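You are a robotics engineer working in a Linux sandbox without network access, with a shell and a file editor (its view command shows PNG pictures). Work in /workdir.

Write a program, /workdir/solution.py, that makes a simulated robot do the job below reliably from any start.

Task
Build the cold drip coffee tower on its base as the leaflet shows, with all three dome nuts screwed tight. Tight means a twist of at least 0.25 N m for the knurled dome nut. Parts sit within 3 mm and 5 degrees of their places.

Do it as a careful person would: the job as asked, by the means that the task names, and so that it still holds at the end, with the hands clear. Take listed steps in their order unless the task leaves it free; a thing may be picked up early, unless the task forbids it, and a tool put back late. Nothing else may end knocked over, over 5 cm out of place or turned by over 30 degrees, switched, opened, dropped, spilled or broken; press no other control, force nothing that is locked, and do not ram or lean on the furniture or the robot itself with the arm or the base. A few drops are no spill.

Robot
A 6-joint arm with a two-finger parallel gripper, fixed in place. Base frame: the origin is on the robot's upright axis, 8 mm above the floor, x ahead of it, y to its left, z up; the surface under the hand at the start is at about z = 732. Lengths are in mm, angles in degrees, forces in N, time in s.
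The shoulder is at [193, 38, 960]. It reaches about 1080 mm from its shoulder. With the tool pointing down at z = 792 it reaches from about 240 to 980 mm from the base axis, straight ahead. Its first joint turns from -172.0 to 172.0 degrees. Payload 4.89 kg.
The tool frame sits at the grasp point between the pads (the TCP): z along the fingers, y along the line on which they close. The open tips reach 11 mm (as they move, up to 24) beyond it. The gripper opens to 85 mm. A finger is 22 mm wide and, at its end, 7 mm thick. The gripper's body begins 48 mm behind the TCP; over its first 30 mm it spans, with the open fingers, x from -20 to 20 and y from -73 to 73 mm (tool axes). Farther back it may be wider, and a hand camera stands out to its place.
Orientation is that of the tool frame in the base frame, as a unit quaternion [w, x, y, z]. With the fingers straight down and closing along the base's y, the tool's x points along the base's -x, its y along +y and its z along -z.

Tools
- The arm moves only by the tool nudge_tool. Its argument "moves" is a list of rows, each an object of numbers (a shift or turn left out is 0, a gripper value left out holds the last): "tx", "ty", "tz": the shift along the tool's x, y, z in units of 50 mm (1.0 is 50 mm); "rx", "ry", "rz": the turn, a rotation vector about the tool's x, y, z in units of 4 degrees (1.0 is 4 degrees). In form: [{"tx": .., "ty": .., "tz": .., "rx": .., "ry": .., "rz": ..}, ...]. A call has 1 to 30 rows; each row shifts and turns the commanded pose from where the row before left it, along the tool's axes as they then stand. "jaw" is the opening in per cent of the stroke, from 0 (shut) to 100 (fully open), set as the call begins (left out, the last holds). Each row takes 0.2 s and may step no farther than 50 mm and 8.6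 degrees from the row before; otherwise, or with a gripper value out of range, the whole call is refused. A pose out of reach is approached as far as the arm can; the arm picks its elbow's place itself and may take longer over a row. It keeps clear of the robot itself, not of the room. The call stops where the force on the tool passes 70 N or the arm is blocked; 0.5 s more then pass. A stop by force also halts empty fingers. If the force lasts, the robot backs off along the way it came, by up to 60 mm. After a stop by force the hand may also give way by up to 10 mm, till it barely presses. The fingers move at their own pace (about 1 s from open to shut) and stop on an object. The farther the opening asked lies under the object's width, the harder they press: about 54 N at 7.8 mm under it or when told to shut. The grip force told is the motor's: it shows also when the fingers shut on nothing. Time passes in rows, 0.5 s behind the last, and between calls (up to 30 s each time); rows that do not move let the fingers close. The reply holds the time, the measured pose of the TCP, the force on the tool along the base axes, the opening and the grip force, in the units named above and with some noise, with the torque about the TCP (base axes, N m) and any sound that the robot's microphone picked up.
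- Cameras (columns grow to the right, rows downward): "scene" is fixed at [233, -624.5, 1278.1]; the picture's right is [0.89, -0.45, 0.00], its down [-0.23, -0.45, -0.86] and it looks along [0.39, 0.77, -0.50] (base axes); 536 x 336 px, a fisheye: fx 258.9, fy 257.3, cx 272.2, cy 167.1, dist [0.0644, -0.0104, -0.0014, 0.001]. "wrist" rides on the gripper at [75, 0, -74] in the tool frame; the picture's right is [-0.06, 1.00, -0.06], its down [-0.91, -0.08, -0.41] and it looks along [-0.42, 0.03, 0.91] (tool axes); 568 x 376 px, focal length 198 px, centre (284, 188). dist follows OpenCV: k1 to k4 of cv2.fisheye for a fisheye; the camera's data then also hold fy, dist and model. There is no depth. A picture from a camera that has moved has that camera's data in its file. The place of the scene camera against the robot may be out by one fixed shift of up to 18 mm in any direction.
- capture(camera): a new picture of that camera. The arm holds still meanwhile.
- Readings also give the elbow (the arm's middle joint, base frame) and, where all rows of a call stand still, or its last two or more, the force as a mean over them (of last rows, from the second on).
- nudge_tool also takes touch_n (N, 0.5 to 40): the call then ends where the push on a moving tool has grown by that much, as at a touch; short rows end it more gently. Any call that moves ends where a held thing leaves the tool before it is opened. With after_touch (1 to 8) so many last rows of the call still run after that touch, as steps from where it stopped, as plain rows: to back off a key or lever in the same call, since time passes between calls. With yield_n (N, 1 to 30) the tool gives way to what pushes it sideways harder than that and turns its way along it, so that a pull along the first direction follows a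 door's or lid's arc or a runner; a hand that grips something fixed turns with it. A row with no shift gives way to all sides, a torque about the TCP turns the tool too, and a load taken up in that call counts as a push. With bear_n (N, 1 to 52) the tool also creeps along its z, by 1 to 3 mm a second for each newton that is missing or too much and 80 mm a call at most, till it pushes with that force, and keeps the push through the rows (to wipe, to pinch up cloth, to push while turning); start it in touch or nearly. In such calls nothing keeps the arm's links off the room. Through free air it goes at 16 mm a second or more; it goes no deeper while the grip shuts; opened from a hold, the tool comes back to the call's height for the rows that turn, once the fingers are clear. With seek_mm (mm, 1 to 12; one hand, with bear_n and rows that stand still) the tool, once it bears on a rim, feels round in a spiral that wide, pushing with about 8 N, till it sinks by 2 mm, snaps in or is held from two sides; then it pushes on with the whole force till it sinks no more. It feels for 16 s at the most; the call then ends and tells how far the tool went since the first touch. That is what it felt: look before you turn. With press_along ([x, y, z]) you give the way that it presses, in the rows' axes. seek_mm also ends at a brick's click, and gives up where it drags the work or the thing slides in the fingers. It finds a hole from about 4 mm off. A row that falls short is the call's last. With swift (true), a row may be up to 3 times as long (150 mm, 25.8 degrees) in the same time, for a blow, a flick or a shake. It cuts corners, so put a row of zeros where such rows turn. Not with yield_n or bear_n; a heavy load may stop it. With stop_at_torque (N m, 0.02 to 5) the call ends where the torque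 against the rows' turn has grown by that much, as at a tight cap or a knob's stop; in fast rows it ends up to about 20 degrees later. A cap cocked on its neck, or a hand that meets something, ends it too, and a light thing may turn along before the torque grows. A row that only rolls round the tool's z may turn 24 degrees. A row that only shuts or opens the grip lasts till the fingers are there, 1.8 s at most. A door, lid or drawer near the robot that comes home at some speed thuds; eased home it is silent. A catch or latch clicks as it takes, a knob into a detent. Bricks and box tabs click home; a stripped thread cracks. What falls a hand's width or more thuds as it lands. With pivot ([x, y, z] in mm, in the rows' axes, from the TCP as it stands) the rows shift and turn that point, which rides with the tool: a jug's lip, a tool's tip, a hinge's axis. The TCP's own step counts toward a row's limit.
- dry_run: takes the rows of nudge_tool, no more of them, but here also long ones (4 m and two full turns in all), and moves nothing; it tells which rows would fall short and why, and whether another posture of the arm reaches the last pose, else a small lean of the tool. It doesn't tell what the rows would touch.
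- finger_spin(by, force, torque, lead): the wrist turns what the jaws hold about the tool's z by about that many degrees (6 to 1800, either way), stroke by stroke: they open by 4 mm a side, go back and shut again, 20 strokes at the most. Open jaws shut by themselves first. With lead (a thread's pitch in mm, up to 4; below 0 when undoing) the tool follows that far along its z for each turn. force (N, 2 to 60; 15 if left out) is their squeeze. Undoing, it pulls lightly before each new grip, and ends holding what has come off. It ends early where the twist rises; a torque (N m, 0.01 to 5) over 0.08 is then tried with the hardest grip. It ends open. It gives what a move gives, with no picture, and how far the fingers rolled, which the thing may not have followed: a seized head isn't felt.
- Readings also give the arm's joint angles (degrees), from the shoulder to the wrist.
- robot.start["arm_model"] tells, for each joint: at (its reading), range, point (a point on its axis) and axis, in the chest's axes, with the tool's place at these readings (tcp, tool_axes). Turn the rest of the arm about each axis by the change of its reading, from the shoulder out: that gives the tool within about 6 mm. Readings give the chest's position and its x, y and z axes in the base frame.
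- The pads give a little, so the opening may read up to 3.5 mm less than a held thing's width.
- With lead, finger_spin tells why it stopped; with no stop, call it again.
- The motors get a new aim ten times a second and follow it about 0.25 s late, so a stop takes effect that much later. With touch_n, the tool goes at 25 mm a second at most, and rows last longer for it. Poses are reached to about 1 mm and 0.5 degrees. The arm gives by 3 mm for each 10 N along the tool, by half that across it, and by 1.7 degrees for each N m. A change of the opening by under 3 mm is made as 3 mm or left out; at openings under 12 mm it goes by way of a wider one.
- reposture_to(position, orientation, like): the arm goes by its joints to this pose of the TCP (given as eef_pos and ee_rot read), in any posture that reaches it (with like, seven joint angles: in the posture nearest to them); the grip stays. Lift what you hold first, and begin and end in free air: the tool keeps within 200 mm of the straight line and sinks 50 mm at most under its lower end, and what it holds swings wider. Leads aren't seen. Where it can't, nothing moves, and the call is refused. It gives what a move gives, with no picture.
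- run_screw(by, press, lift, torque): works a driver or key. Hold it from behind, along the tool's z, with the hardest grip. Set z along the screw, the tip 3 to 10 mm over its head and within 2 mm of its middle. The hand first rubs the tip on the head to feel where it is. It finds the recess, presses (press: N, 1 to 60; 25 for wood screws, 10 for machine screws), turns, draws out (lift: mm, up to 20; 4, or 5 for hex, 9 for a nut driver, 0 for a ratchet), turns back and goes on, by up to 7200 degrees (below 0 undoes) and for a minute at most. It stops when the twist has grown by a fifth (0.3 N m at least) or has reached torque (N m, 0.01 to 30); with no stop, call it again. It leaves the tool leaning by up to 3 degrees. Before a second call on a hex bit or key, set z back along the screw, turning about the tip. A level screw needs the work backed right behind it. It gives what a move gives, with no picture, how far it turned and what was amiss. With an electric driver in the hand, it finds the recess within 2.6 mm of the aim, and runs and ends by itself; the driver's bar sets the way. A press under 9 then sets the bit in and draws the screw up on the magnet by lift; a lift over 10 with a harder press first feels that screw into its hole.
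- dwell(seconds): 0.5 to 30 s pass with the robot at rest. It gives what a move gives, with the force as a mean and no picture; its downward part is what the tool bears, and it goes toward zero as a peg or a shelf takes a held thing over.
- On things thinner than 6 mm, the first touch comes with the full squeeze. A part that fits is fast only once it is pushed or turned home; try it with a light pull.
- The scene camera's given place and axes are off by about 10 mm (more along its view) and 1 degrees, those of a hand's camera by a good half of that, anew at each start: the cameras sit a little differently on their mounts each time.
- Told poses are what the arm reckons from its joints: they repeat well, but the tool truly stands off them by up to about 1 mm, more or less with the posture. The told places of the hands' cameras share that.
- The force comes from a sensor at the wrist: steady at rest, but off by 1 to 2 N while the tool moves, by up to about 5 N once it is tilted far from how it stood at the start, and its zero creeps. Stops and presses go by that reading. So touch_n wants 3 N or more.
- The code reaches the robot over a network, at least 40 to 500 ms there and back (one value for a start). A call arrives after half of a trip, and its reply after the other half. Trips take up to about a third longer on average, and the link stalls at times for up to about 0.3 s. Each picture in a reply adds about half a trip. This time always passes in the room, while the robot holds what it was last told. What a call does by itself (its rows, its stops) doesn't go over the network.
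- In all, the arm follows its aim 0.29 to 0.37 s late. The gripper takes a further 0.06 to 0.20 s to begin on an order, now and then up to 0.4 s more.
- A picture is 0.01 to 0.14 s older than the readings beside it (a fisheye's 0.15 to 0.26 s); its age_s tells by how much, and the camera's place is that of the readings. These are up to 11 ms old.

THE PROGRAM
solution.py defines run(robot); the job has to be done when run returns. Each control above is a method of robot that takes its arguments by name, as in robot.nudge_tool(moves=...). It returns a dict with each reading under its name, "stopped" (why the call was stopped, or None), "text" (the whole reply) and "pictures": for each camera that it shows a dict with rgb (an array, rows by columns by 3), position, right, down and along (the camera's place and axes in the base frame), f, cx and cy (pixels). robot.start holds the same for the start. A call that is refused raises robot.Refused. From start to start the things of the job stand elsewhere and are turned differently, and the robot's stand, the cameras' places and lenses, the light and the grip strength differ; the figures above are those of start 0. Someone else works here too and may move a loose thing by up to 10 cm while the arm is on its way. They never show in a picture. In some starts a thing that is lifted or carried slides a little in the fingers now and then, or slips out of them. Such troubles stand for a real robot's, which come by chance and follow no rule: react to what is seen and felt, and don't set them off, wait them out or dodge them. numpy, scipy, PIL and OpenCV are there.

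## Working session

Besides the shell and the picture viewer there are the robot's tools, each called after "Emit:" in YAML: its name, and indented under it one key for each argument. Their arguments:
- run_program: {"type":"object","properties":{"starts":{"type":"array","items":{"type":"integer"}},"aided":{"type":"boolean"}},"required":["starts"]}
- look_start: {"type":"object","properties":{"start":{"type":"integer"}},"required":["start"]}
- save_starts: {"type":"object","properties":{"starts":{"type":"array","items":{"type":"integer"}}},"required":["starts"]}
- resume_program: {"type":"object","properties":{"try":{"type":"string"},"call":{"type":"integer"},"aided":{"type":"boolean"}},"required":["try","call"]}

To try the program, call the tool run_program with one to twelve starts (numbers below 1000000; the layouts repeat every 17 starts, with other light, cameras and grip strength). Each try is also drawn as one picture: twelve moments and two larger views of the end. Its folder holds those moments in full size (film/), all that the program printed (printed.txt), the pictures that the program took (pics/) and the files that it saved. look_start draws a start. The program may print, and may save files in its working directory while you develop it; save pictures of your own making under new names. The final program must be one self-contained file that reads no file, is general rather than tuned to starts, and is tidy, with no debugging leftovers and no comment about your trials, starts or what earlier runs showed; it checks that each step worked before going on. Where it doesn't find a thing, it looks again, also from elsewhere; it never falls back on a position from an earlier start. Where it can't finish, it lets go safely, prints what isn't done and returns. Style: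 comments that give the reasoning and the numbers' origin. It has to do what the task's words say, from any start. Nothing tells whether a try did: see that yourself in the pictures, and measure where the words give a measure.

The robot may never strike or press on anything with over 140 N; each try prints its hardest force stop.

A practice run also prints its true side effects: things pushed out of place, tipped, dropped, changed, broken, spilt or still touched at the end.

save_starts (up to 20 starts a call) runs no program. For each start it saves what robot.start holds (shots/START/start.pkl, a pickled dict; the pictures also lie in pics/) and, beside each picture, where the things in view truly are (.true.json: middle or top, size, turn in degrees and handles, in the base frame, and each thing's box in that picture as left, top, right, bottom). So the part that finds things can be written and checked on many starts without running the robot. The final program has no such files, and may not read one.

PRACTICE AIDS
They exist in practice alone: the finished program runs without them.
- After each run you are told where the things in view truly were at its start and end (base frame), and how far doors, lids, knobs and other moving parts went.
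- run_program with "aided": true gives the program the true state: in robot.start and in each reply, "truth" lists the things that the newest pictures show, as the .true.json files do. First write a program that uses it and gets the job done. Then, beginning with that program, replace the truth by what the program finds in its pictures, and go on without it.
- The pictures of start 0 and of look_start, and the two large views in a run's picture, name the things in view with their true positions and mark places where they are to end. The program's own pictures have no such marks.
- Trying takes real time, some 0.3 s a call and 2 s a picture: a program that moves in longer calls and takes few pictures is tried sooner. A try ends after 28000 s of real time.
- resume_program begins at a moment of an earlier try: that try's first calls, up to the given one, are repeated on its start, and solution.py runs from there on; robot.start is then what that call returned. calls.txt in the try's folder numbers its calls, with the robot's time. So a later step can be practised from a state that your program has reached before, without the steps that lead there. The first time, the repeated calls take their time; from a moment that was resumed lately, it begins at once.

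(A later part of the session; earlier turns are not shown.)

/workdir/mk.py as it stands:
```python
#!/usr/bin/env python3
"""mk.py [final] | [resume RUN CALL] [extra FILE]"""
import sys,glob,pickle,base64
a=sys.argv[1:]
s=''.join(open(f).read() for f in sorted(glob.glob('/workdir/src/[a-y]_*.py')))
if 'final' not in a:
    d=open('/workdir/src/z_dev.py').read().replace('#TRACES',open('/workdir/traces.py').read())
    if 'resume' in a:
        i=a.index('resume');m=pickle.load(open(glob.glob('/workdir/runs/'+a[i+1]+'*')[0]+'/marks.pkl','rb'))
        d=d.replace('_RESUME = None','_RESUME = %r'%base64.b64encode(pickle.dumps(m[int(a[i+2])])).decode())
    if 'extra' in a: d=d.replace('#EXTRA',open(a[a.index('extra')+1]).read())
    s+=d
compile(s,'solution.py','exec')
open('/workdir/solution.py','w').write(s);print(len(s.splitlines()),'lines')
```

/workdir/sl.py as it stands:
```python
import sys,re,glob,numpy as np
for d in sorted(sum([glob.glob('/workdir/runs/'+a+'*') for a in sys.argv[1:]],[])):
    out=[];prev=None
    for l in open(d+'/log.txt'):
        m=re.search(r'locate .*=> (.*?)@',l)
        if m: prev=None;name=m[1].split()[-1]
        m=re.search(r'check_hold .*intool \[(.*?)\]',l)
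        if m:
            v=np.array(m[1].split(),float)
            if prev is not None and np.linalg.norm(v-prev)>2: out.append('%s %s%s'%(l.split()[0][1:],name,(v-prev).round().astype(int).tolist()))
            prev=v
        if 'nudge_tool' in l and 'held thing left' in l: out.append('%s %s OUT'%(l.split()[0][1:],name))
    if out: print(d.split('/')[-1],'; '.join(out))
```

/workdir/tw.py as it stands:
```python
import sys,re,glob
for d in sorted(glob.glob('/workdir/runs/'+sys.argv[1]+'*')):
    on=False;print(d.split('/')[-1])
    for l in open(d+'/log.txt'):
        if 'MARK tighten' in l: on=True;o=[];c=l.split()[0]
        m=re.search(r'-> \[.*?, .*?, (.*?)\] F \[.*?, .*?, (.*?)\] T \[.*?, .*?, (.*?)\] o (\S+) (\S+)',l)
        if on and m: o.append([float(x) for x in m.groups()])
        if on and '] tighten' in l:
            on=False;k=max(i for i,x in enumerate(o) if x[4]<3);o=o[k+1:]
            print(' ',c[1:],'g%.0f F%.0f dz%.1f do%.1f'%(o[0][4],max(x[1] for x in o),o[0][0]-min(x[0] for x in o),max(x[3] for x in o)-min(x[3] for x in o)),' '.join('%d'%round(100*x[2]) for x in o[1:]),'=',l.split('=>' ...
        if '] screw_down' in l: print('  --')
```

```bash
cd /workdir && python3 tw.py 029 | grep -v -- '--' | cut -c1-130; python3 sl.py 029; for d in runs/029*; do [ -f $d/log.txt ] && echo $d $(grep -E "\] (lower|put) " $d/log.txt | sed 's/.*lower *=> //; s/.*put *=> True/|/; s/.*put *=> False/!/' | awk '{printf "%s ", ($1=="|"||$1=="!")?$1:int($1)}'); done | cut -c10-
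```

```text
029_start21
  c464 g50 F12 dz0.3 do0.0 -1 39 51 = 0.38
  c528 g51 F11 dz0.2 do0.3 -4 34 42 = 0.34
  c595 g49 F14 dz1.3 do1.1 0 22 13 -2 20 25 37 47 = 0.36
029_start29
  c396 g37 F31 dz3.3 do0.4 4 34 38 36 32 19 24 24 = 0.33
  c412 g39 F9 dz0.4 do0.8 -3 18 38 40 = 0.35
  c476 g37 F9 dz0.2 do0.4 9 25 33 40 42 = 0.36
  c541 g37 F11 dz0.1 do0.0 3 28 39 41 = 0.38
029_start33
  c351 g31 F14 dz4.8 do0.7 -3 3 0 8 10 15 18 22 = 0.18
  c365 g31 F6 dz0.8 do1.1 -9 23 37 30 20 21 15 8 5 -4 11 34 = 0.34
  c440 g30 F6 dz1.7 do1.1 -8 20 36 28 25 22 16 13 5 -4 12 33 30 26 24 12 12 7 2 2 = 0.32
  c466 g31 F5 dz0.6 do1.1 3 35 29 25 17 13 9 3 -4 20 39 23 24 20 14 9 4 -6 19 39 = 0.37
  c551 g31 F9 dz2.3 do1.1 1 20 27 36 29 23 17 14 13 4 0 9 26 32 26 21 16 12 7 -8 = 0.32
  c577 g30 F10 dz2.7 do1.1 4 18 14 2 -2 -4 16 39 31 23 22 13 8 5 -7 5 = 0.31
  c599 g30 F5 dz1.6 do1.1 5 19 12 10 5 -5 12 36 29 27 21 16 11 2 -5 13 34 = 0.33
029_start36
  c352 g57 F14 dz0.1 do0.0 -4 8 16 29 40 40 = 0.40
  c418 g45 F12 dz0.2 do0.4 15 66 59 = 0.59
  c482 g46 F21 dz0.3 do0.0 -8 30 33 49 = 0.34
029_start37
029_start29 c81 shelf OUT
start21 0 | 0 | 0 | 0 | 0 | 0 | 0 | 0 | 0 | 8 ! 9 ! 9 ! 0 | 1 |
start29 0 | 75 0 | 0 | 0 | 0 | 0 | 0 | 0 | 0 | 7 ! 7 ! 7 ! 0 | 0 |
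start33 0 | 0 | 0 | 0 | 0 | 84 59 54 0 | 0 | 0 | 0 | 9 ! 9 ! 9 ! 0 | 0 |
start36 0 | 0 | 0 | 0 | 0 | 25 0 | 0 | 0 | 0 | 7 ! 7 ! 7 ! 0 | 0 |
start38 0 | 0 | 0 | 0 | 0 | 0 | 0 | 0 | 0 | 9 ! 9 ! 8 ! 0 | 1 |
start39 0 | 0 | 0 | 0 | 0 | 0 | 0 | 0 | 0 | 7 ! 7 !
start40 0 | 0 | 0 | 0 | 0 | 0 | 0 | 17 0 | 0 | 8 ! 7 ! 7 ! 0 | 0 |
start41 0 | 0 | 0 | 0 | 0 | 0 | 0 | 0 | 0 | 6 ! 7 ! 13 6 ! 0 | 0 |
start42 0 | 0 | 0 | 0 | 0 | 0 | 0 | 0 | 0 | 9 ! 10 ! 10 ! 1 | 0 -1 0 |
start43 0 | 0 | 0 | 0 | 0 | 0 | 0 | 0 | 0 | 9 ! 8 ! 8 ! 0 | 0 |Traceback (most recent call last):
  File "/workdir/tw.py", line 4, in <module>
    for l in open(d+'/log.txt'):
             ~~~~^^^^^^^^^^^^^^
FileNotFoundError: [Errno 2] No such file or directory: '/workdir/runs/029_start37/log.txt'
Traceback (most recent call last):
  File "/workdir/sl.py", line 4, in <module>
    for l in open(d+'/log.txt'):
             ~~~~^^^^^^^^^^^^^^
FileNotFoundError: [Errno 2] No such file or directory: '/workdir/runs/029_start37/log.txt'
```

```bash
cd /workdir && touch runs/029_start37/log.txt runs/029_start44/log.txt; ./mk.py; rm -rf tmp/src_030; cp -r src tmp/src_030
```

```text
1914 lines
```

Emit:
run_program:
  starts: [37,39,44,45,46,47,48,49,50,51,52,53]
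  aided: true

```text
start 37: the program ran to its end; ended at 939 s after 393 calls; force stops 0; side effects: none; picture: runs/031_start37/film.png
truly, at the start (base frame, mm): drip flask middle [697.0, -463.0, 770.0], turned -168.0 degrees; tower shelf middle [1015.0, -157.0, 743.0], turned 35.0 degrees; tower shelf middle [891.0, -72.0, 743.0], turned -165.0 degrees; coffee cylinder middle [598.0, -480.0, 765.0], turned 16.0 degrees; ceramic filter middle [873.0, -213.0, 774.0], turned 96.0 degrees; drip spreader middle [726.0, -124.0, 746.0], turned -60.0 degrees; tower pillar middle [670.0, -345.0, 767.0], turned -120.0 degrees; tower pillar middle [638.0, -264.0, 767.0], turned -86.0 degrees; tower pillar middle [583.0, -327.0, 767.0], turned -172.0 degrees; water vessel middle [545.0, -430.0, 774.0], turned -154.0 degrees; tower lid middle [468.0, -307.0, 751.0], turned 122.0 degrees; knurled dome nut middle [940.0, -305.0, 748.0], turned -135.0 degrees; knurled dome nut middle [601.0, -158.0, 748.0], turned 129.0 degrees; knurled dome nut middle [524.0, -270.0, 748.0], turned 14.0 degrees
truly, at the end (base frame, mm): drip flask middle [796.0, -351.0, 783.0], turned 150.0 degrees; tower shelf middle [1015.0, -157.0, 743.0], turned 35.0 degrees; tower shelf middle [800.0, -367.0, 847.0], turned -169.0 degrees; coffee cylinder middle [796.0, -352.0, 847.0], turned 45.0 degrees; ceramic filter middle [796.0, -352.0, 859.0], turned 82.0 degrees; drip spreader middle [797.0, -352.0, 878.0], turned -63.0 degrees; tower pillar middle [670.0, -345.0, 767.0], turned -120.0 degrees; tower pillar middle [638.0, -264.0, 767.0], turned -86.0 degrees; tower pillar middle [583.0, -327.0, 767.0], turned -172.0 degrees; water vessel middle [527.0, -368.0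, 774.0], turned -155.0 degrees; tower lid middle [468.0, -307.0, 751.0], turned 122.0 degrees; knurled dome nut middle [601.0, -158.0, 748.0], turned 129.0 degrees; knurled dome nut middle [524.0, -270.0, 748.0], turned 14.0 degrees; tower base middle [797.0, -351.0, 837.0], turned -169.0 degrees; filter lid middle [373.0, -361.0, 751.0], turned -156.0 degrees; filter cup middle [384.0, -447.0, 762.0], turned -157.0 degrees
Setback: something is in the way of the pillar
Setback: something is in the way of the pillar
Setback: something is in the way of the pillar
Setback: something is in the way of the pillar
Setback: something is in the way of the pillar
Setback: something is in the way of the pillar
Not done: the pillar is not built in; the pillar is not built in; the pillar is not built in; the shelf is not built in; the dome nut is not built in; the dome nut is not built in; the dome nut is not built in; the water vessel is not built in; the lid is not built in
built 5 calls 393 pics 161 clock 939 cpu 119 MB 427

start 39: the program ran to its end; ended at 1333 s after 573 calls; force stops 0; side effects: none; picture: runs/031_start39/film.png
truly, at the start (base frame, mm): drip flask middle [764.0, -217.0, 783.0], turned -141.0 degrees; tower shelf middle [1045.0, 70.0, 755.0], turned 64.0 degrees; tower shelf middle [909.0, 196.0, 755.0], turned 43.0 degrees; coffee cylinder middle [552.0, -96.0, 778.0], turned 5.0 degrees; ceramic filter middle [685.0, -9.0, 787.0], turned -172.0 degrees; drip spreader middle [783.0, -321.0, 759.0], turned 124.0 degrees; tower pillar middle [673.0, -112.0, 780.0], turned -75.0 degrees; tower pillar middle [709.0, -153.0, 780.0], turned 96.0 degrees; tower pillar middle [709.0, 78.0, 780.0], turned -46.0 degrees; water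 vessel middle [608.0, -6.0, 788.0], turned -51.0 degrees; tower lid middle [668.0, -199.0, 764.0], turned -161.0 degrees; knurled dome nut middle [647.0, 46.0, 761.0], turned 90.0 degrees; knurled dome nut middle [732.0, 35.0, 761.0], turned 11.0 degrees; knurled dome nut middle [760.0, 140.0, 761.0], turned 42.0 degrees; filter press middle [419.0, -308.0, 769.0], turned -114.0 degrees; filter lid middle [463.0, -225.0, 763.0], turned -89.0 degrees
truly, at the end (base frame, mm): drip flask middle [831.0, -62.0, 797.0], turned -170.0 degrees; tower shelf middle [814.0, -64.0, 938.0], turned 99.0 degrees; tower shelf middle [814.0, -65.0, 864.0], turned 99.0 degrees; coffee cylinder middle [831.0, -62.0, 864.0], turned 30.0 degrees; drip spreader middle [831.0, -62.0, 896.0], turned 156.0 degrees; tower pillar middle [873.0, -114.0, 901.0], turned -71.0 degrees; tower pillar middle [764.0, -72.0, 901.0], turned 103.0 degrees; tower pillar middle [854.0, 1.0, 901.0], turned -49.0 degrees; water vessel middle [830.0, -62.0, 968.0], turned -56.0 degrees; tower lid middle [830.0, -62.0, 1015.0], turned -150.0 degrees; knurled dome nut middle [763.0, -72.0, 955.0], turned 166.0 degrees; knurled dome nut middle [872.0, -115.0, 955.0], turned -24.0 degrees; knurled dome nut middle [855.0, 1.0, 955.0], turned 4.0 degrees; tower base middle [830.0, -62.0, 854.0], turned -141.0 degrees; drip tower leaflet middle [1083.0, -216.0, 886.0], turned -136.0 degrees
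Setback: the lid is not where it was seen
The tower is built.
built 14 calls 573 pics 172 clock 1333 cpu 86 MB 424

start 44: the program ran to its end; ended at 1419 s after 658 calls; force stops 0; side effects: none; picture: runs/031_start44/film.png
truly, at the start (base frame, mm): drip flask middle [667.0, -35.0, 772.0], turned 131.0 degrees; tower shelf middle [947.0, 170.0, 746.0], turned -132.0 degrees; tower shelf middle [800.0, 307.0, 746.0], turned -73.0 degrees; coffee cylinder middle [648.0, -200.0, 767.0], turned 56.0 degrees; ceramic filter middle [796.0, -155.0, 775.0], turned -160.0 degrees; drip spreader middle [668.0, 150.0, 749.0], turned -24.0 degrees; tower pillar middle [545.0, -6.0, 769.0], turned -155.0 degrees; tower pillar middle [524.0, 37.0, 769.0], turned 62.0 degrees; tower pillar middle [772.0, 170.0, 769.0], turned -62.0 degrees; water vessel middle [629.0, 73.0, 776.0], turned 26.0 degrees; tower lid middle [532.0, -71.0, 753.0], turned -179.0 degrees; knurled dome nut middle [692.0, -111.0, 751.0], turned -146.0 degrees; knurled dome nut middle [724.0, 158.0, 751.0], turned 114.0 degrees; knurled dome nut middle [564.0, -161.0, 751.0], turned 23.0 degrees; filter cup middle [530.0, -235.0, 767.0], turned -81.0 degrees; filter press middle [376.0, -315.0, 761.0], turned -113.0 degrees
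truly, at the end (base frame, mm): drip flask middle [818.0, 17.0, 785.0], turned 180.0 degrees; tower shelf middle [821.0, 2.0, 916.0], turned -170.0 degrees; tower shelf middle [831.0, 27.0, 847.0], turned -50.0 degrees; coffee cylinder middle [819.0, 17.0, 847.0], turned 121.0 degrees; drip spreader middle [818.0, 17.0, 877.0], turned 18.0 degrees; tower pillar middle [830.0, -45.0, 881.0], turned -115.0 degrees; tower pillar middle [759.0, 39.0, 881.0], turned 87.0 degrees; tower pillar middle [867.0, 58.0, 881.0], turned -51.0 degrees; water vessel middle [818.0, 17.0, 944.0], turned 24.0 degrees; tower lid middle [818.0, 18.0, 987.0], turned -168.0 degrees; knurled dome nut middle [867.0, 58.0, 932.0], turned 145.0 degrees; knurled dome nut middle [759.0, 38.0, 932.0], turned 17.0 degrees; knurled dome nut middle [830.0, -45.0, 932.0], turned -50.0 degrees; tower base middle [819.0, 17.0, 837.0], turned -50.0 degrees; drip tower leaflet middle [1025.0, -142.0, 881.0], turned -116.0 degrees
Setback: the fingers have lost the nut
Setback: the lid is not where it was seen
The tower is built.
built 14 calls 658 pics 192 clock 1419 cpu 125 MB 436

start 45: the program ran to its end; ended at 1200 s after 560 calls; force stops 0; side effects: none; picture: runs/031_start45/film.png
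truly, at the start (base frame, mm): drip flask middle [795.0, -220.0, 774.0], turned 17.0 degrees; tower shelf middle [1077.0, -17.0, 747.0], turned 70.0 degrees; tower shelf middle [959.0, 98.0, 747.0], turned -121.0 degrees; coffee cylinder middle [881.0, -321.0, 769.0], turned 131.0 degrees; ceramic filter middle [699.0, -77.0, 778.0], turned -69.0 degrees; drip spreader middle [648.0, -221.0, 750.0], turned -119.0 degrees; tower pillar middle [889.0, 181.0, 771.0], turned 61.0 degrees; tower pillar middle [747.0, -121.0, 771.0], turned 162.0 degrees; tower pillar middle [906.0, -12.0, 771.0], turned 37.0 degrees; water vessel middle [683.0, -333.0, 779.0], turned -118.0 degrees; tower lid middle [830.0, 56.0, 755.0], turned 177.0 degrees; knurled dome nut middle [680.0, -179.0, 752.0], turned -143.0 degrees; knurled dome nut middle [826.0, -99.0, 752.0], turned -89.0 degrees; knurled dome nut middle [1031.0, 219.0, 752.0], turned -139.0 degrees; filter press middle [464.0, -405.0, 760.0], turned -125.0 degrees; filter lid middle [516.0, -285.0, 754.0], turned -81.0 degrees
truly, at the end (base frame, mm): drip flask middle [830.0, -215.0, 789.0], turned -7.0 degrees; tower shelf middle [832.0, -197.0, 928.0], turned -11.0 degrees; tower shelf middle [841.0, -225.0, 855.0], turned -130.0 degrees; coffee cylinder middle [829.0, -214.0, 855.0], turned 162.0 degrees; drip spreader middle [830.0, -215.0, 887.0], turned -170.0 degrees; tower pillar middle [841.0, -148.0, 892.0], turned 15.0 degrees; tower pillar middle [880.0, -258.0, 892.0], turned 140.0 degrees; tower pillar middle [766.0, -236.0, 892.0], turned 3.0 degrees; water vessel middle [829.0, -213.0, 959.0], turned -107.0 degrees; tower lid middle [828.0, -213.0, 1005.0], turned 151.0 degrees; knurled dome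 nut middle [880.0, -258.0, 946.0], turned -127.0 degrees; knurled dome nut middle [841.0, -148.0, 946.0], turned -32.0 degrees; knurled dome nut middle [765.0, -237.0, 946.0], turned -158.0 degrees; tower base middle [829.0, -215.0, 845.0], turned -131.0 degrees; drip tower leaflet middle [1151.0, -266.0, 876.0], turned -126.0 degrees
The tower is built.
built 14 calls 560 pics 153 clock 1200 cpu 75 MB 389

start 46: the program ran to its end; ended at 1094 s after 545 calls; force stops 0; side effects: none; picture: runs/031_start46/film.png
truly, at the start (base frame, mm): drip flask middle [793.0, 2.0, 769.0], turned -34.0 degrees; tower shelf middle [1069.0, 40.0, 744.0], turned -114.0 degrees; tower shelf middle [862.0, 119.0, 744.0], turned -120.0 degrees; coffee cylinder middle [767.0, -188.0, 764.0], turned 43.0 degrees; ceramic filter middle [563.0, -198.0, 773.0], turned -144.0 degrees; drip spreader middle [990.0, 183.0, 747.0], turned -160.0 degrees; tower pillar middle [923.0, 215.0, 766.0], turned 114.0 degrees; tower pillar middle [640.0, -115.0, 766.0], turned -35.0 degrees; tower pillar middle [743.0, 104.0, 766.0], turned -160.0 degrees; water vessel middle [659.0, -38.0, 773.0], turned -46.0 degrees; tower lid middle [677.0, -165.0, 751.0], turned 84.0 degrees; knurled dome nut middle [802.0, -256.0, 749.0], turned 80.0 degrees; knurled dome nut middle [921.0, 24.0, 749.0], turned -153.0 degrees; knurled dome nut middle [581.0, -101.0, 749.0], turned 166.0 degrees
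truly, at the end (base frame, mm): drip flask middle [881.0, -113.0, 782.0], turned -77.0 degrees; tower shelf middle [891.0, -124.0, 909.0], turned -138.0 degrees; tower shelf middle [892.0, -124.0, 842.0], turned -138.0 degrees; coffee cylinder middle [882.0, -113.0, 842.0], turned 16.0 degrees; drip spreader middle [883.0, -113.0, 871.0], turned -168.0 degrees; tower pillar middle [821.0, -125.0, 875.0], turned 3.0 degrees; tower pillar middle [901.0, -55.0, 875.0], turned 178.0 degrees; water vessel middle [881.0, -114.0, 936.0], turned -45.0 degrees; tower lid middle [881.0, -114.0, 978.0], turned 96.0 degrees; knurled dome nut middle [900.0, -55.0, 924.0], turned -172.0 degrees; knurled dome nut middle [821.0, -126.0, 924.0], turned -80.0 degrees; knurled dome nut middle [922.0, -159.0, 924.0], turned -88.0 degrees; tower base middle [881.0, -113.0, 833.0], turned -138.0 degrees; drip tower leaflet middle [1104.0, -233.0, 873.0], turned -121.0 degrees
The tower is built.
built 14 calls 545 pics 155 clock 1094 cpu 80 MB 383

start 47: the program ran to its end; ended at 1107 s after 552 calls; force stops 0; side effects: none; picture: runs/031_start47/film.png
truly, at the start (base frame, mm): drip flask middle [588.0, -459.0, 775.0], turned -102.0 degrees; tower shelf middle [868.0, -161.0, 748.0], turned 13.0 degrees; tower shelf middle [793.0, -2.0, 748.0], turned -146.0 degrees; coffee cylinder middle [613.0, -155.0, 770.0], turned -36.0 degrees; ceramic filter middle [459.0, -433.0, 779.0], turned 180.0 degrees; drip spreader middle [367.0, -252.0, 751.0], turned -107.0 degrees; tower pillar middle [601.0, -335.0, 772.0], turned 3.0 degrees; tower pillar middle [395.0, -382.0, 772.0], turned -125.0 degrees; tower pillar middle [670.0, -110.0, 772.0], turned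 11.0 degrees; water vessel middle [504.0, -505.0, 779.0], turned 11.0 degrees; tower lid middle [527.0, -356.0, 756.0], turned 136.0 degrees; knurled dome nut middle [631.0, -87.0, 753.0], turned 71.0 degrees; knurled dome nut middle [486.0, -314.0, 753.0], turned -104.0 degrees; knurled dome nut middle [554.0, -233.0, 753.0], turned -10.0 degrees; filter cup middle [352.0, -438.0, 767.0], turned -145.0 degrees; tower base middle [714.0, -281.0, 844.0], turned -122.0 degrees
truly, at the end (base frame, mm): drip flask middle [717.0, -284.0, 789.0], turned -119.0 degrees; tower shelf middle [719.0, -267.0, 926.0], turned -8.0 degrees; tower shelf middle [728.0, -293.0, 854.0], turned -127.0 degrees; coffee cylinder middle [716.0, -283.0, 854.0], turned -53.0 degrees; ceramic filter middle [716.0, -283.0, 866.0], turned -156.0 degrees; drip spreader middle [715.0, -283.0, 885.0], turned -95.0 degrees; tower pillar middle [655.0, -308.0, 890.0], turned -18.0 degrees; tower pillar middle [725.0, -218.0, 890.0], turned -100.0 degrees; water vessel middle [716.0, -283.0, 955.0], turned 37.0 degrees; tower lid middle [716.0, -282.0, 1001.0], turned 150.0 degrees; knurled dome nut middle [768.0, -323.0, 943.0], turned -169.0 degrees; knurled dome nut middle [655.0, -309.0, 943.0], turned 22.0 degrees; knurled dome nut middle [724.0, -218.0, 943.0], turned 117.0 degrees; tower base middle [716.0, -283.0, 844.0], turned -127.0 degrees; drip tower leaflet middle [808.0, -541.0, 882.0], turned -147.0 degrees
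The tower is built.
built 14 calls 552 pics 151 clock 1106 cpu 71 MB 383

start 48: the program ran to its end; ended at 1462 s after 701 calls; force stops 0; side effects: none; picture: runs/031_start48/film.png
truly, at the start (base frame, mm): drip flask middle [812.0, -382.0, 768.0], turned -139.0 degrees; tower shelf middle [1105.0, 31.0, 741.0], turned 161.0 degrees; tower shelf middle [940.0, 152.0, 741.0], turned -136.0 degrees; coffee cylinder middle [530.0, -164.0, 763.0], turned -74.0 degrees; ceramic filter middle [780.0, -25.0, 772.0], turned 121.0 degrees; drip spreader middle [722.0, -343.0, 744.0], turned 55.0 degrees; tower pillar middle [733.0, -185.0, 765.0], turned 134.0 degrees; tower pillar middle [794.0, -271.0, 765.0], turned 17.0 degrees; tower pillar middle [793.0, 166.0, 765.0], turned -138.0 degrees; water vessel middle [837.0, -313.0, 772.0], turned -176.0 degrees; tower lid middle [649.0, -121.0, 749.0], turned -2.0 degrees; knurled dome nut middle [731.0, -92.0, 746.0], turned -14.0 degrees; knurled dome nut middle [803.0, 20.0, 746.0], turned 170.0 degrees; knurled dome nut middle [729.0, -272.0, 746.0], turned 40.0 degrees; filter lid middle [516.0, -276.0, 750.0], turned -90.0 degrees; filter cup middle [570.0, -341.0, 761.0], turned -129.0 degrees
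truly, at the end (base frame, mm): drip flask middle [850.0, -145.0, 781.0], turned -84.0 degrees; tower shelf middle [838.0, -153.0, 915.0], turned 123.0 degrees; tower shelf middle [865.0, -153.0, 845.0], turned -117.0 degrees; coffee cylinder middle [852.0, -145.0, 845.0], turned -71.0 degrees; drip spreader middle [851.0, -145.0, 875.0], turned 66.0 degrees; tower pillar middle [847.0, -80.0, 880.0], turned 173.0 degrees; tower pillar middle [796.0, -180.0, 880.0], turned 28.0 degrees; tower pillar middle [908.0, -174.0, 880.0], turned -152.0 degrees; water vessel middle [851.0, -145.0, 944.0], turned -171.0 degrees; tower lid middle [851.0, -144.0, 989.0], turned 7.0 degrees; knurled dome nut middle [908.0, -175.0, 932.0], turned -165.0 degrees; knurled dome nut middle [796.0, -181.0, 932.0], turned -2.0 degrees; knurled dome nut middle [847.0, -81.0, 932.0], turned -101.0 degrees; tower base middle [850.0, -145.0, 835.0], turned -117.0 degrees; drip tower leaflet middle [1082.0, -322.0, 859.0], turned -123.0 degrees
Setback: the shelf is not where it was seen
Setback: stopped on the way: stopped in row 15: the held thing left the tool; the commanded pose is now the measured one
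Setback: the dome nut has slipped out of the fingers
The tower is built.
built 14 calls 701 pics 228 clock 1462 cpu 137 MB 462

start 49: the program ran to its end; ended at 1729 s after 777 calls; force stops 0; side effects: none; picture: runs/031_start49/film.png
truly, at the start (base frame, mm): drip flask middle [707.0, -221.0, 772.0], turned 138.0 degrees; tower shelf middle [1072.0, 71.0, 743.0], turned -39.0 degrees; tower shelf middle [923.0, 172.0, 743.0], turned -115.0 degrees; coffee cylinder middle [905.0, -357.0, 767.0], turned 128.0 degrees; ceramic filter middle [882.0, 40.0, 777.0], turned 174.0 degrees; drip spreader middle [799.0, -174.0, 746.0], turned -70.0 degrees; tower pillar middle [804.0, 64.0, 769.0], turned 68.0 degrees; tower pillar middle [690.0, -13.0, 769.0], turned -38.0 degrees; tower pillar middle [611.0, -88.0, 769.0], turned -162.0 degrees; water vessel middle [829.0, -259.0, 777.0], turned -37.0 degrees; tower lid middle [662.0, -143.0, 752.0], turned 50.0 degrees; knurled dome nut middle [1062.0, -85.0, 749.0], turned 134.0 degrees; knurled dome nut middle [595.0, -181.0, 749.0], turned 82.0 degrees; knurled dome nut middle [784.0, -11.0, 749.0], turned 20.0 degrees
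truly, at the end (base frame, mm): drip flask middle [824.0, -206.0, 787.0], turned 124.0 degrees; tower shelf middle [835.0, -217.0, 935.0], turned -132.0 degrees; tower shelf middle [806.0, -210.0, 858.0], turned 108.0 degrees; coffee cylinder middle [823.0, -205.0, 858.0], turned 51.0 degrees; ceramic filter middle [823.0, -205.0, 871.0], turned 121.0 degrees; drip spreader middle [824.0, -204.0, 891.0], turned -90.0 degrees; tower pillar middle [838.0, -135.0, 897.0], turned 10.0 degrees; tower pillar middle [754.0, -227.0, 897.0], turned 150.0 degrees; water vessel middle [823.0, -205.0, 967.0], turned -28.0 degrees; tower lid middle [822.0, -205.0, 1017.0], turned 56.0 degrees; knurled dome nut middle [838.0, -136.0, 954.0], turned 45.0 degrees; knurled dome nut middle [875.0, -254.0, 954.0], turned 54.0 degrees; knurled dome nut middle [754.0, -227.0, 954.0], turned -27.0 degrees; tower base middle [822.0, -206.0, 847.0], turned -132.0 degrees
Setback: the shelf is not where it was seen
Setback: the dome nut can't be brought to the tower
The tower is built.
built 14 calls 777 pics 220 clock 1728 cpu 166 MB 461

start 50: the program ran to its end; ended at 1753 s after 816 calls; force stops 0; side effects: none; picture: runs/031_start50/film.png
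truly, at the start (base frame, mm): drip flask middle [821.0, -52.0, 766.0], turned -78.0 degrees; tower shelf middle [1075.0, -68.0, 739.0], turned 44.0 degrees; tower shelf middle [960.0, 112.0, 739.0], turned -114.0 degrees; coffee cylinder middle [797.0, -356.0, 761.0], turned 33.0 degrees; ceramic filter middle [860.0, 17.0, 770.0], turned 172.0 degrees; drip spreader middle [955.0, -38.0, 742.0], turned -179.0 degrees; tower pillar middle [691.0, -258.0, 763.0], turned -169.0 degrees; tower pillar middle [985.0, 20.0, 763.0], turned 110.0 degrees; tower pillar middle [882.0, -366.0, 763.0], turned 73.0 degrees; water vessel middle [679.0, -94.0, 770.0], turned 63.0 degrees; tower lid middle [839.0, -273.0, 747.0], turned -68.0 degrees; knurled dome nut middle [742.0, -177.0, 744.0], turned 55.0 degrees; knurled dome nut middle [619.0, -191.0, 744.0], turned -5.0 degrees; knurled dome nut middle [775.0, 56.0, 744.0], turned 73.0 degrees
truly, at the end (base frame, mm): drip flask middle [896.0, -156.0, 780.0], turned -38.0 degrees; tower shelf middle [881.0, -148.0, 918.0], turned 60.0 degrees; tower shelf middle [895.0, -173.0, 845.0], turned -180.0 degrees; coffee cylinder middle [896.0, -157.0, 845.0], turned 173.0 degrees; ceramic filter middle [895.0, -157.0, 857.0], turned -171.0 degrees; drip spreader middle [895.0, -157.0, 877.0], turned -166.0 degrees; tower pillar middle [953.0, -123.0, 882.0], turned -114.0 degrees; tower pillar middle [896.0, -222.0, 882.0], turned 129.0 degrees; tower pillar middle [838.0, -123.0, 882.0], turned -114.0 degrees; water vessel middle [896.0, -156.0, 947.0], turned 60.0 degrees; tower lid middle [896.0, -157.0, 993.0], turned -53.0 degrees; knurled dome nut middle [896.0, -222.0, 935.0], turned -13.0 degrees; knurled dome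 nut middle [953.0, -122.0, 935.0], turned -31.0 degrees; knurled dome nut middle [838.0, -123.0, 935.0], turned 5.0 degrees; tower base middle [896.0, -156.0, 835.0], turned -59.0 degrees; drip tower leaflet middle [1125.0, -317.0, 859.0], turned -122.0 degrees
Setback: the coffee cylinder has slipped out of the fingers
Setback: the pillar is not where it was seen
Setback: the shelf has slipped out of the fingers
The tower is built.
built 14 calls 816 pics 249 clock 1753 cpu 148 MB 459

start 51: the program ran to its end; ended at 1432 s after 691 calls; force stops 0; side effects: none; picture: runs/031_start51/film.png
truly, at the start (base frame, mm): drip flask middle [621.0, -158.0, 764.0], turned 141.0 degrees; tower shelf middle [1107.0, 70.0, 738.0], turned 38.0 degrees; tower shelf middle [909.0, 151.0, 738.0], turned -104.0 degrees; coffee cylinder middle [784.0, -268.0, 760.0], turned -12.0 degrees; ceramic filter middle [631.0, -227.0, 768.0], turned -36.0 degrees; drip spreader middle [530.0, -142.0, 741.0], turned 33.0 degrees; tower pillar middle [762.0, 86.0, 761.0], turned 111.0 degrees; tower pillar middle [1049.0, -1.0, 761.0], turned -123.0 degrees; tower pillar middle [683.0, -267.0, 761.0], turned 42.0 degrees; water vessel middle [740.0, -191.0, 769.0], turned 141.0 degrees; tower lid middle [777.0, -16.0, 746.0], turned 120.0 degrees; knurled dome nut middle [694.0, 47.0, 743.0], turned -98.0 degrees; knurled dome nut middle [835.0, 226.0, 743.0], turned 14.0 degrees; knurled dome nut middle [658.0, 4.0, 743.0], turned -172.0 degrees
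truly, at the end (base frame, mm): drip flask middle [881.0, -132.0, 778.0], turned 93.0 degrees; tower shelf middle [864.0, -129.0, 914.0], turned 81.0 degrees; tower shelf middle [885.0, -147.0, 843.0], turned -159.0 degrees; coffee cylinder middle [879.0, -132.0, 843.0], turned -1.0 degrees; ceramic filter middle [879.0, -132.0, 855.0], turned -37.0 degrees; drip spreader middle [880.0, -132.0, 873.0], turned 38.0 degrees; tower pillar middle [921.0, -81.0, 878.0], turned 80.0 degrees; tower pillar middle [815.0, -122.0, 878.0], turned -129.0 degrees; tower pillar middle [904.0, -193.0, 878.0], turned 62.0 degrees; water vessel middle [880.0, -133.0, 943.0], turned 154.0 degrees; tower lid middle [880.0, -133.0, 988.0], turned 117.0 degrees; knurled dome nut middle [921.0, -81.0, 931.0], turned -162.0 degrees; knurled dome nut middle [815.0, -123.0, 931.0], turned -87.0 degrees; knurled dome nut middle [904.0, -193.0, 931.0], turned 117.0 degrees; tower base middle [880.0, -132.0, 833.0], turned -159.0 degrees; drip tower leaflet middle [1065.0, -301.0, 857.0], turned -139.0 degrees
Setback: the shelf does not go in
Setback: the shelf is not where it was seen
The tower is built.
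built 14 calls 691 pics 210 clock 1432 cpu 121 MB 414

start 52: the program ran to its end; ended at 1152 s after 515 calls; force stops 0; side effects: none; picture: runs/031_start52/film.png
truly, at the start (base frame, mm): drip flask middle [735.0, -324.0, 773.0], turned 99.0 degrees; tower shelf middle [1001.0, 81.0, 747.0], turned 101.0 degrees; tower shelf middle [866.0, 122.0, 747.0], turned -134.0 degrees; coffee cylinder middle [652.0, -120.0, 769.0], turned -114.0 degrees; ceramic filter middle [550.0, -234.0, 777.0], turned 8.0 degrees; drip spreader middle [754.0, 52.0, 750.0], turned 68.0 degrees; tower pillar middle [830.0, 252.0, 771.0], turned 177.0 degrees; tower pillar middle [705.0, 41.0, 771.0], turned 158.0 degrees; tower pillar middle [796.0, -256.0, 771.0], turned 174.0 degrees; water vessel middle [602.0, -199.0, 778.0], turned -107.0 degrees; tower lid middle [509.0, -184.0, 755.0], turned 158.0 degrees; knurled dome nut middle [587.0, -53.0, 752.0], turned -12.0 degrees; knurled dome nut middle [513.0, -127.0, 752.0], turned -69.0 degrees; knurled dome nut middle [739.0, 158.0, 752.0], turned -9.0 degrees
truly, at the end (base frame, mm): drip flask middle [661.0, -238.0, 787.0], turned 177.0 degrees; tower shelf middle [1001.0, 81.0, 747.0], turned 101.0 degrees; tower shelf middle [667.0, -253.0, 850.0], turned -157.0 degrees; coffee cylinder middle [670.0, -242.0, 872.0], turned -76.0 degrees; ceramic filter middle [676.0, -245.0, 883.0], turned -76.0 degrees; drip spreader middle [754.0, 52.0, 750.0], turned 68.0 degrees; tower pillar middle [705.0, 41.0, 771.0], turned 158.0 degrees; tower pillar middle [796.0, -256.0, 771.0], turned 174.0 degrees; water vessel middle [546.0, -202.0, 778.0], turned -118.0 degrees; tower lid middle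 [499.0, -180.0, 755.0], turned 157.0 degrees; knurled dome nut middle [587.0, -53.0, 752.0], turned -12.0 degrees; knurled dome nut middle [513.0, -127.0, 752.0], turned -69.0 degrees; knurled dome nut middle [739.0, 158.0, 752.0], turned -9.0 degrees; tower base middle [660.0, -238.0, 840.0], turned -157.0 degrees; tasting glass middle [659.0, -403.0, 778.0], turned -133.0 degrees; filter cup middle [575.0, -389.0, 765.0], turned -134.0 degrees
Setback: the ceramic filter does not go in
Setback: the ceramic filter does not go in
Setback: the ceramic filter does not sit in its place
Setback: the ceramic filter is not where it was seen
Setback: the ceramic filter is not where it was seen
Setback: the ceramic filter is not where it was seen
Not done: the ceramic filter is not built in; the drip spreader is not built in; the pillar is not built in; the pillar is not built in; the pillar is not built in; the shelf is not built in; the dome nut is not built in; the dome nut is not built in; the dome nut is not built in; the water vessel is not built in; the lid is not built in
built 3 calls 515 pics 202 clock 1152 cpu 87 MB 414

start 53: the program ran to its end; ended at 1236 s after 601 calls; force stops 0; side effects: none; picture: runs/031_start53/film.png
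truly, at the start (base frame, mm): drip flask middle [763.0, -20.0, 776.0], turned 105.0 degrees; tower shelf middle [982.0, 7.0, 748.0], turned -163.0 degrees; tower shelf middle [852.0, 163.0, 748.0], turned 129.0 degrees; coffee cylinder middle [676.0, -285.0, 770.0], turned 157.0 degrees; ceramic filter middle [676.0, -41.0, 780.0], turned -31.0 degrees; drip spreader middle [978.0, 182.0, 751.0], turned -156.0 degrees; tower pillar middle [788.0, -218.0, 773.0], turned -158.0 degrees; tower pillar middle [764.0, 54.0, 773.0], turned -117.0 degrees; tower pillar middle [689.0, 37.0, 773.0], turned -85.0 degrees; water vessel middle [624.0, -154.0, 780.0], turned -128.0 degrees; tower lid middle [526.0, -209.0, 756.0], turned -116.0 degrees; knurled dome nut middle [776.0, -304.0, 753.0], turned -20.0 degrees; knurled dome nut middle [823.0, 20.0, 753.0], turned -21.0 degrees; knurled dome nut middle [730.0, -84.0, 753.0], turned -144.0 degrees; filter lid middle [448.0, -338.0, 755.0], turned -102.0 degrees; filter cup middle [572.0, -340.0, 765.0], turned -127.0 degrees
truly, at the end (base frame, mm): drip flask middle [863.0, -115.0, 790.0], turned 79.0 degrees; tower shelf middle [871.0, -131.0, 931.0], turned -153.0 degrees; tower shelf middle [847.0, -114.0, 857.0], turned 87.0 degrees; coffee cylinder middle [864.0, -116.0, 857.0], turned -177.0 degrees; drip spreader middle [864.0, -115.0, 889.0], turned -180.0 degrees; tower pillar middle [795.0, -112.0, 894.0], turned -169.0 degrees; tower pillar middle [901.0, -59.0, 894.0], turned -140.0 degrees; tower pillar middle [894.0, -176.0, 894.0], turned -117.0 degrees; water vessel middle [864.0, -116.0, 962.0], turned -121.0 degrees; tower lid middle [863.0, -117.0, 1009.0], turned -101.0 degrees; knurled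 dome nut middle [893.0, -176.0, 949.0], turned -68.0 degrees; knurled dome nut middle [900.0, -59.0, 949.0], turned -125.0 degrees; knurled dome nut middle [795.0, -112.0, 949.0], turned 91.0 degrees; tower base middle [863.0, -115.0, 847.0], turned -153.0 degrees; drip tower leaflet middle [1093.0, -246.0, 869.0], turned -140.0 degrees
Setback: stopped on the way: stopped in row 6: the held thing left the tool; the commanded pose is now the measured one
The tower is built.
built 14 calls 601 pics 179 clock 1236 cpu 84 MB 436
```

```bash
cd /workdir && ls && ls runs | tail -30 && wc -l src/*.py && cat lg.sh
```

```text
ba.py
chk.py
e1.py
e2.py
e3.py
e4.py
e5.py
e6.py
e7.py
ed.py
firsts.py
leaf.py
lg.sh
lib0.py
lsall.py
mk.py
mont.py
off.py
pics
prof.py
prof2.py
raw.py
runs
shots
sl.py
solution.py
src
start0
t1.py
t10.py
t11.py
t12.py
t13.py
t14.py
t15.py
t16.py
t16b.py
t17.py
t18.py
t19.py
t2.py
t20.py
t21.py
t22.py
t23.py
t24.py
t25.py
t26.py
t27.py
t28.py
t29.py
t3.py
t30.py
t31.py
t4.py
t5.py
t6.py
t7.py
t7b.py
t7c.py
t8.py
t9.py
tmp
traces.py
tw.py
util.py
x1.py
x2.py
x3.py
x4.py
x5.py
028_start27
028_start28
028_start29
028_start30
028_start32
028_start33
029_start21
029_start29
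029_start33
029_start36
029_start37
029_start38
029_start39
029_start40
029_start41
029_start42
029_start43
029_start44
031_start37
031_start39
031_start44
031_start45
031_start46
031_start47
031_start48
031_start49
031_start50
031_start51
031_start52
031_start53
  228 src/a_shapes.py
  383 src/b_vision.py
  188 src/c_arm.py
  554 src/d_job.py
  449 src/e_work.py
   98 src/z_dev.py
 1900 total
#!/bin/bash
# lg.sh RUN FROMCALL TOCALL [width]
awk -v a=$2 -v b=$3 '{c=substr($1,3)+0} /^\[c/{on=(c>=a&&c<=b)} on' /workdir/runs/$1/log.txt | sed 's/nudge_tool //; s/    \. //; s/=> None//; s/stop_at_torque/sat/; s/swift=0.0//; s/stopped in row \([0-9]*\): the torque.*/TORQ \1/; s/stopped in row \([0-9]*\): the force on the tool changed.*/TOUCH \1/; s/  */ /g; s/, / /g' | cut -c1-${4:-170}
```

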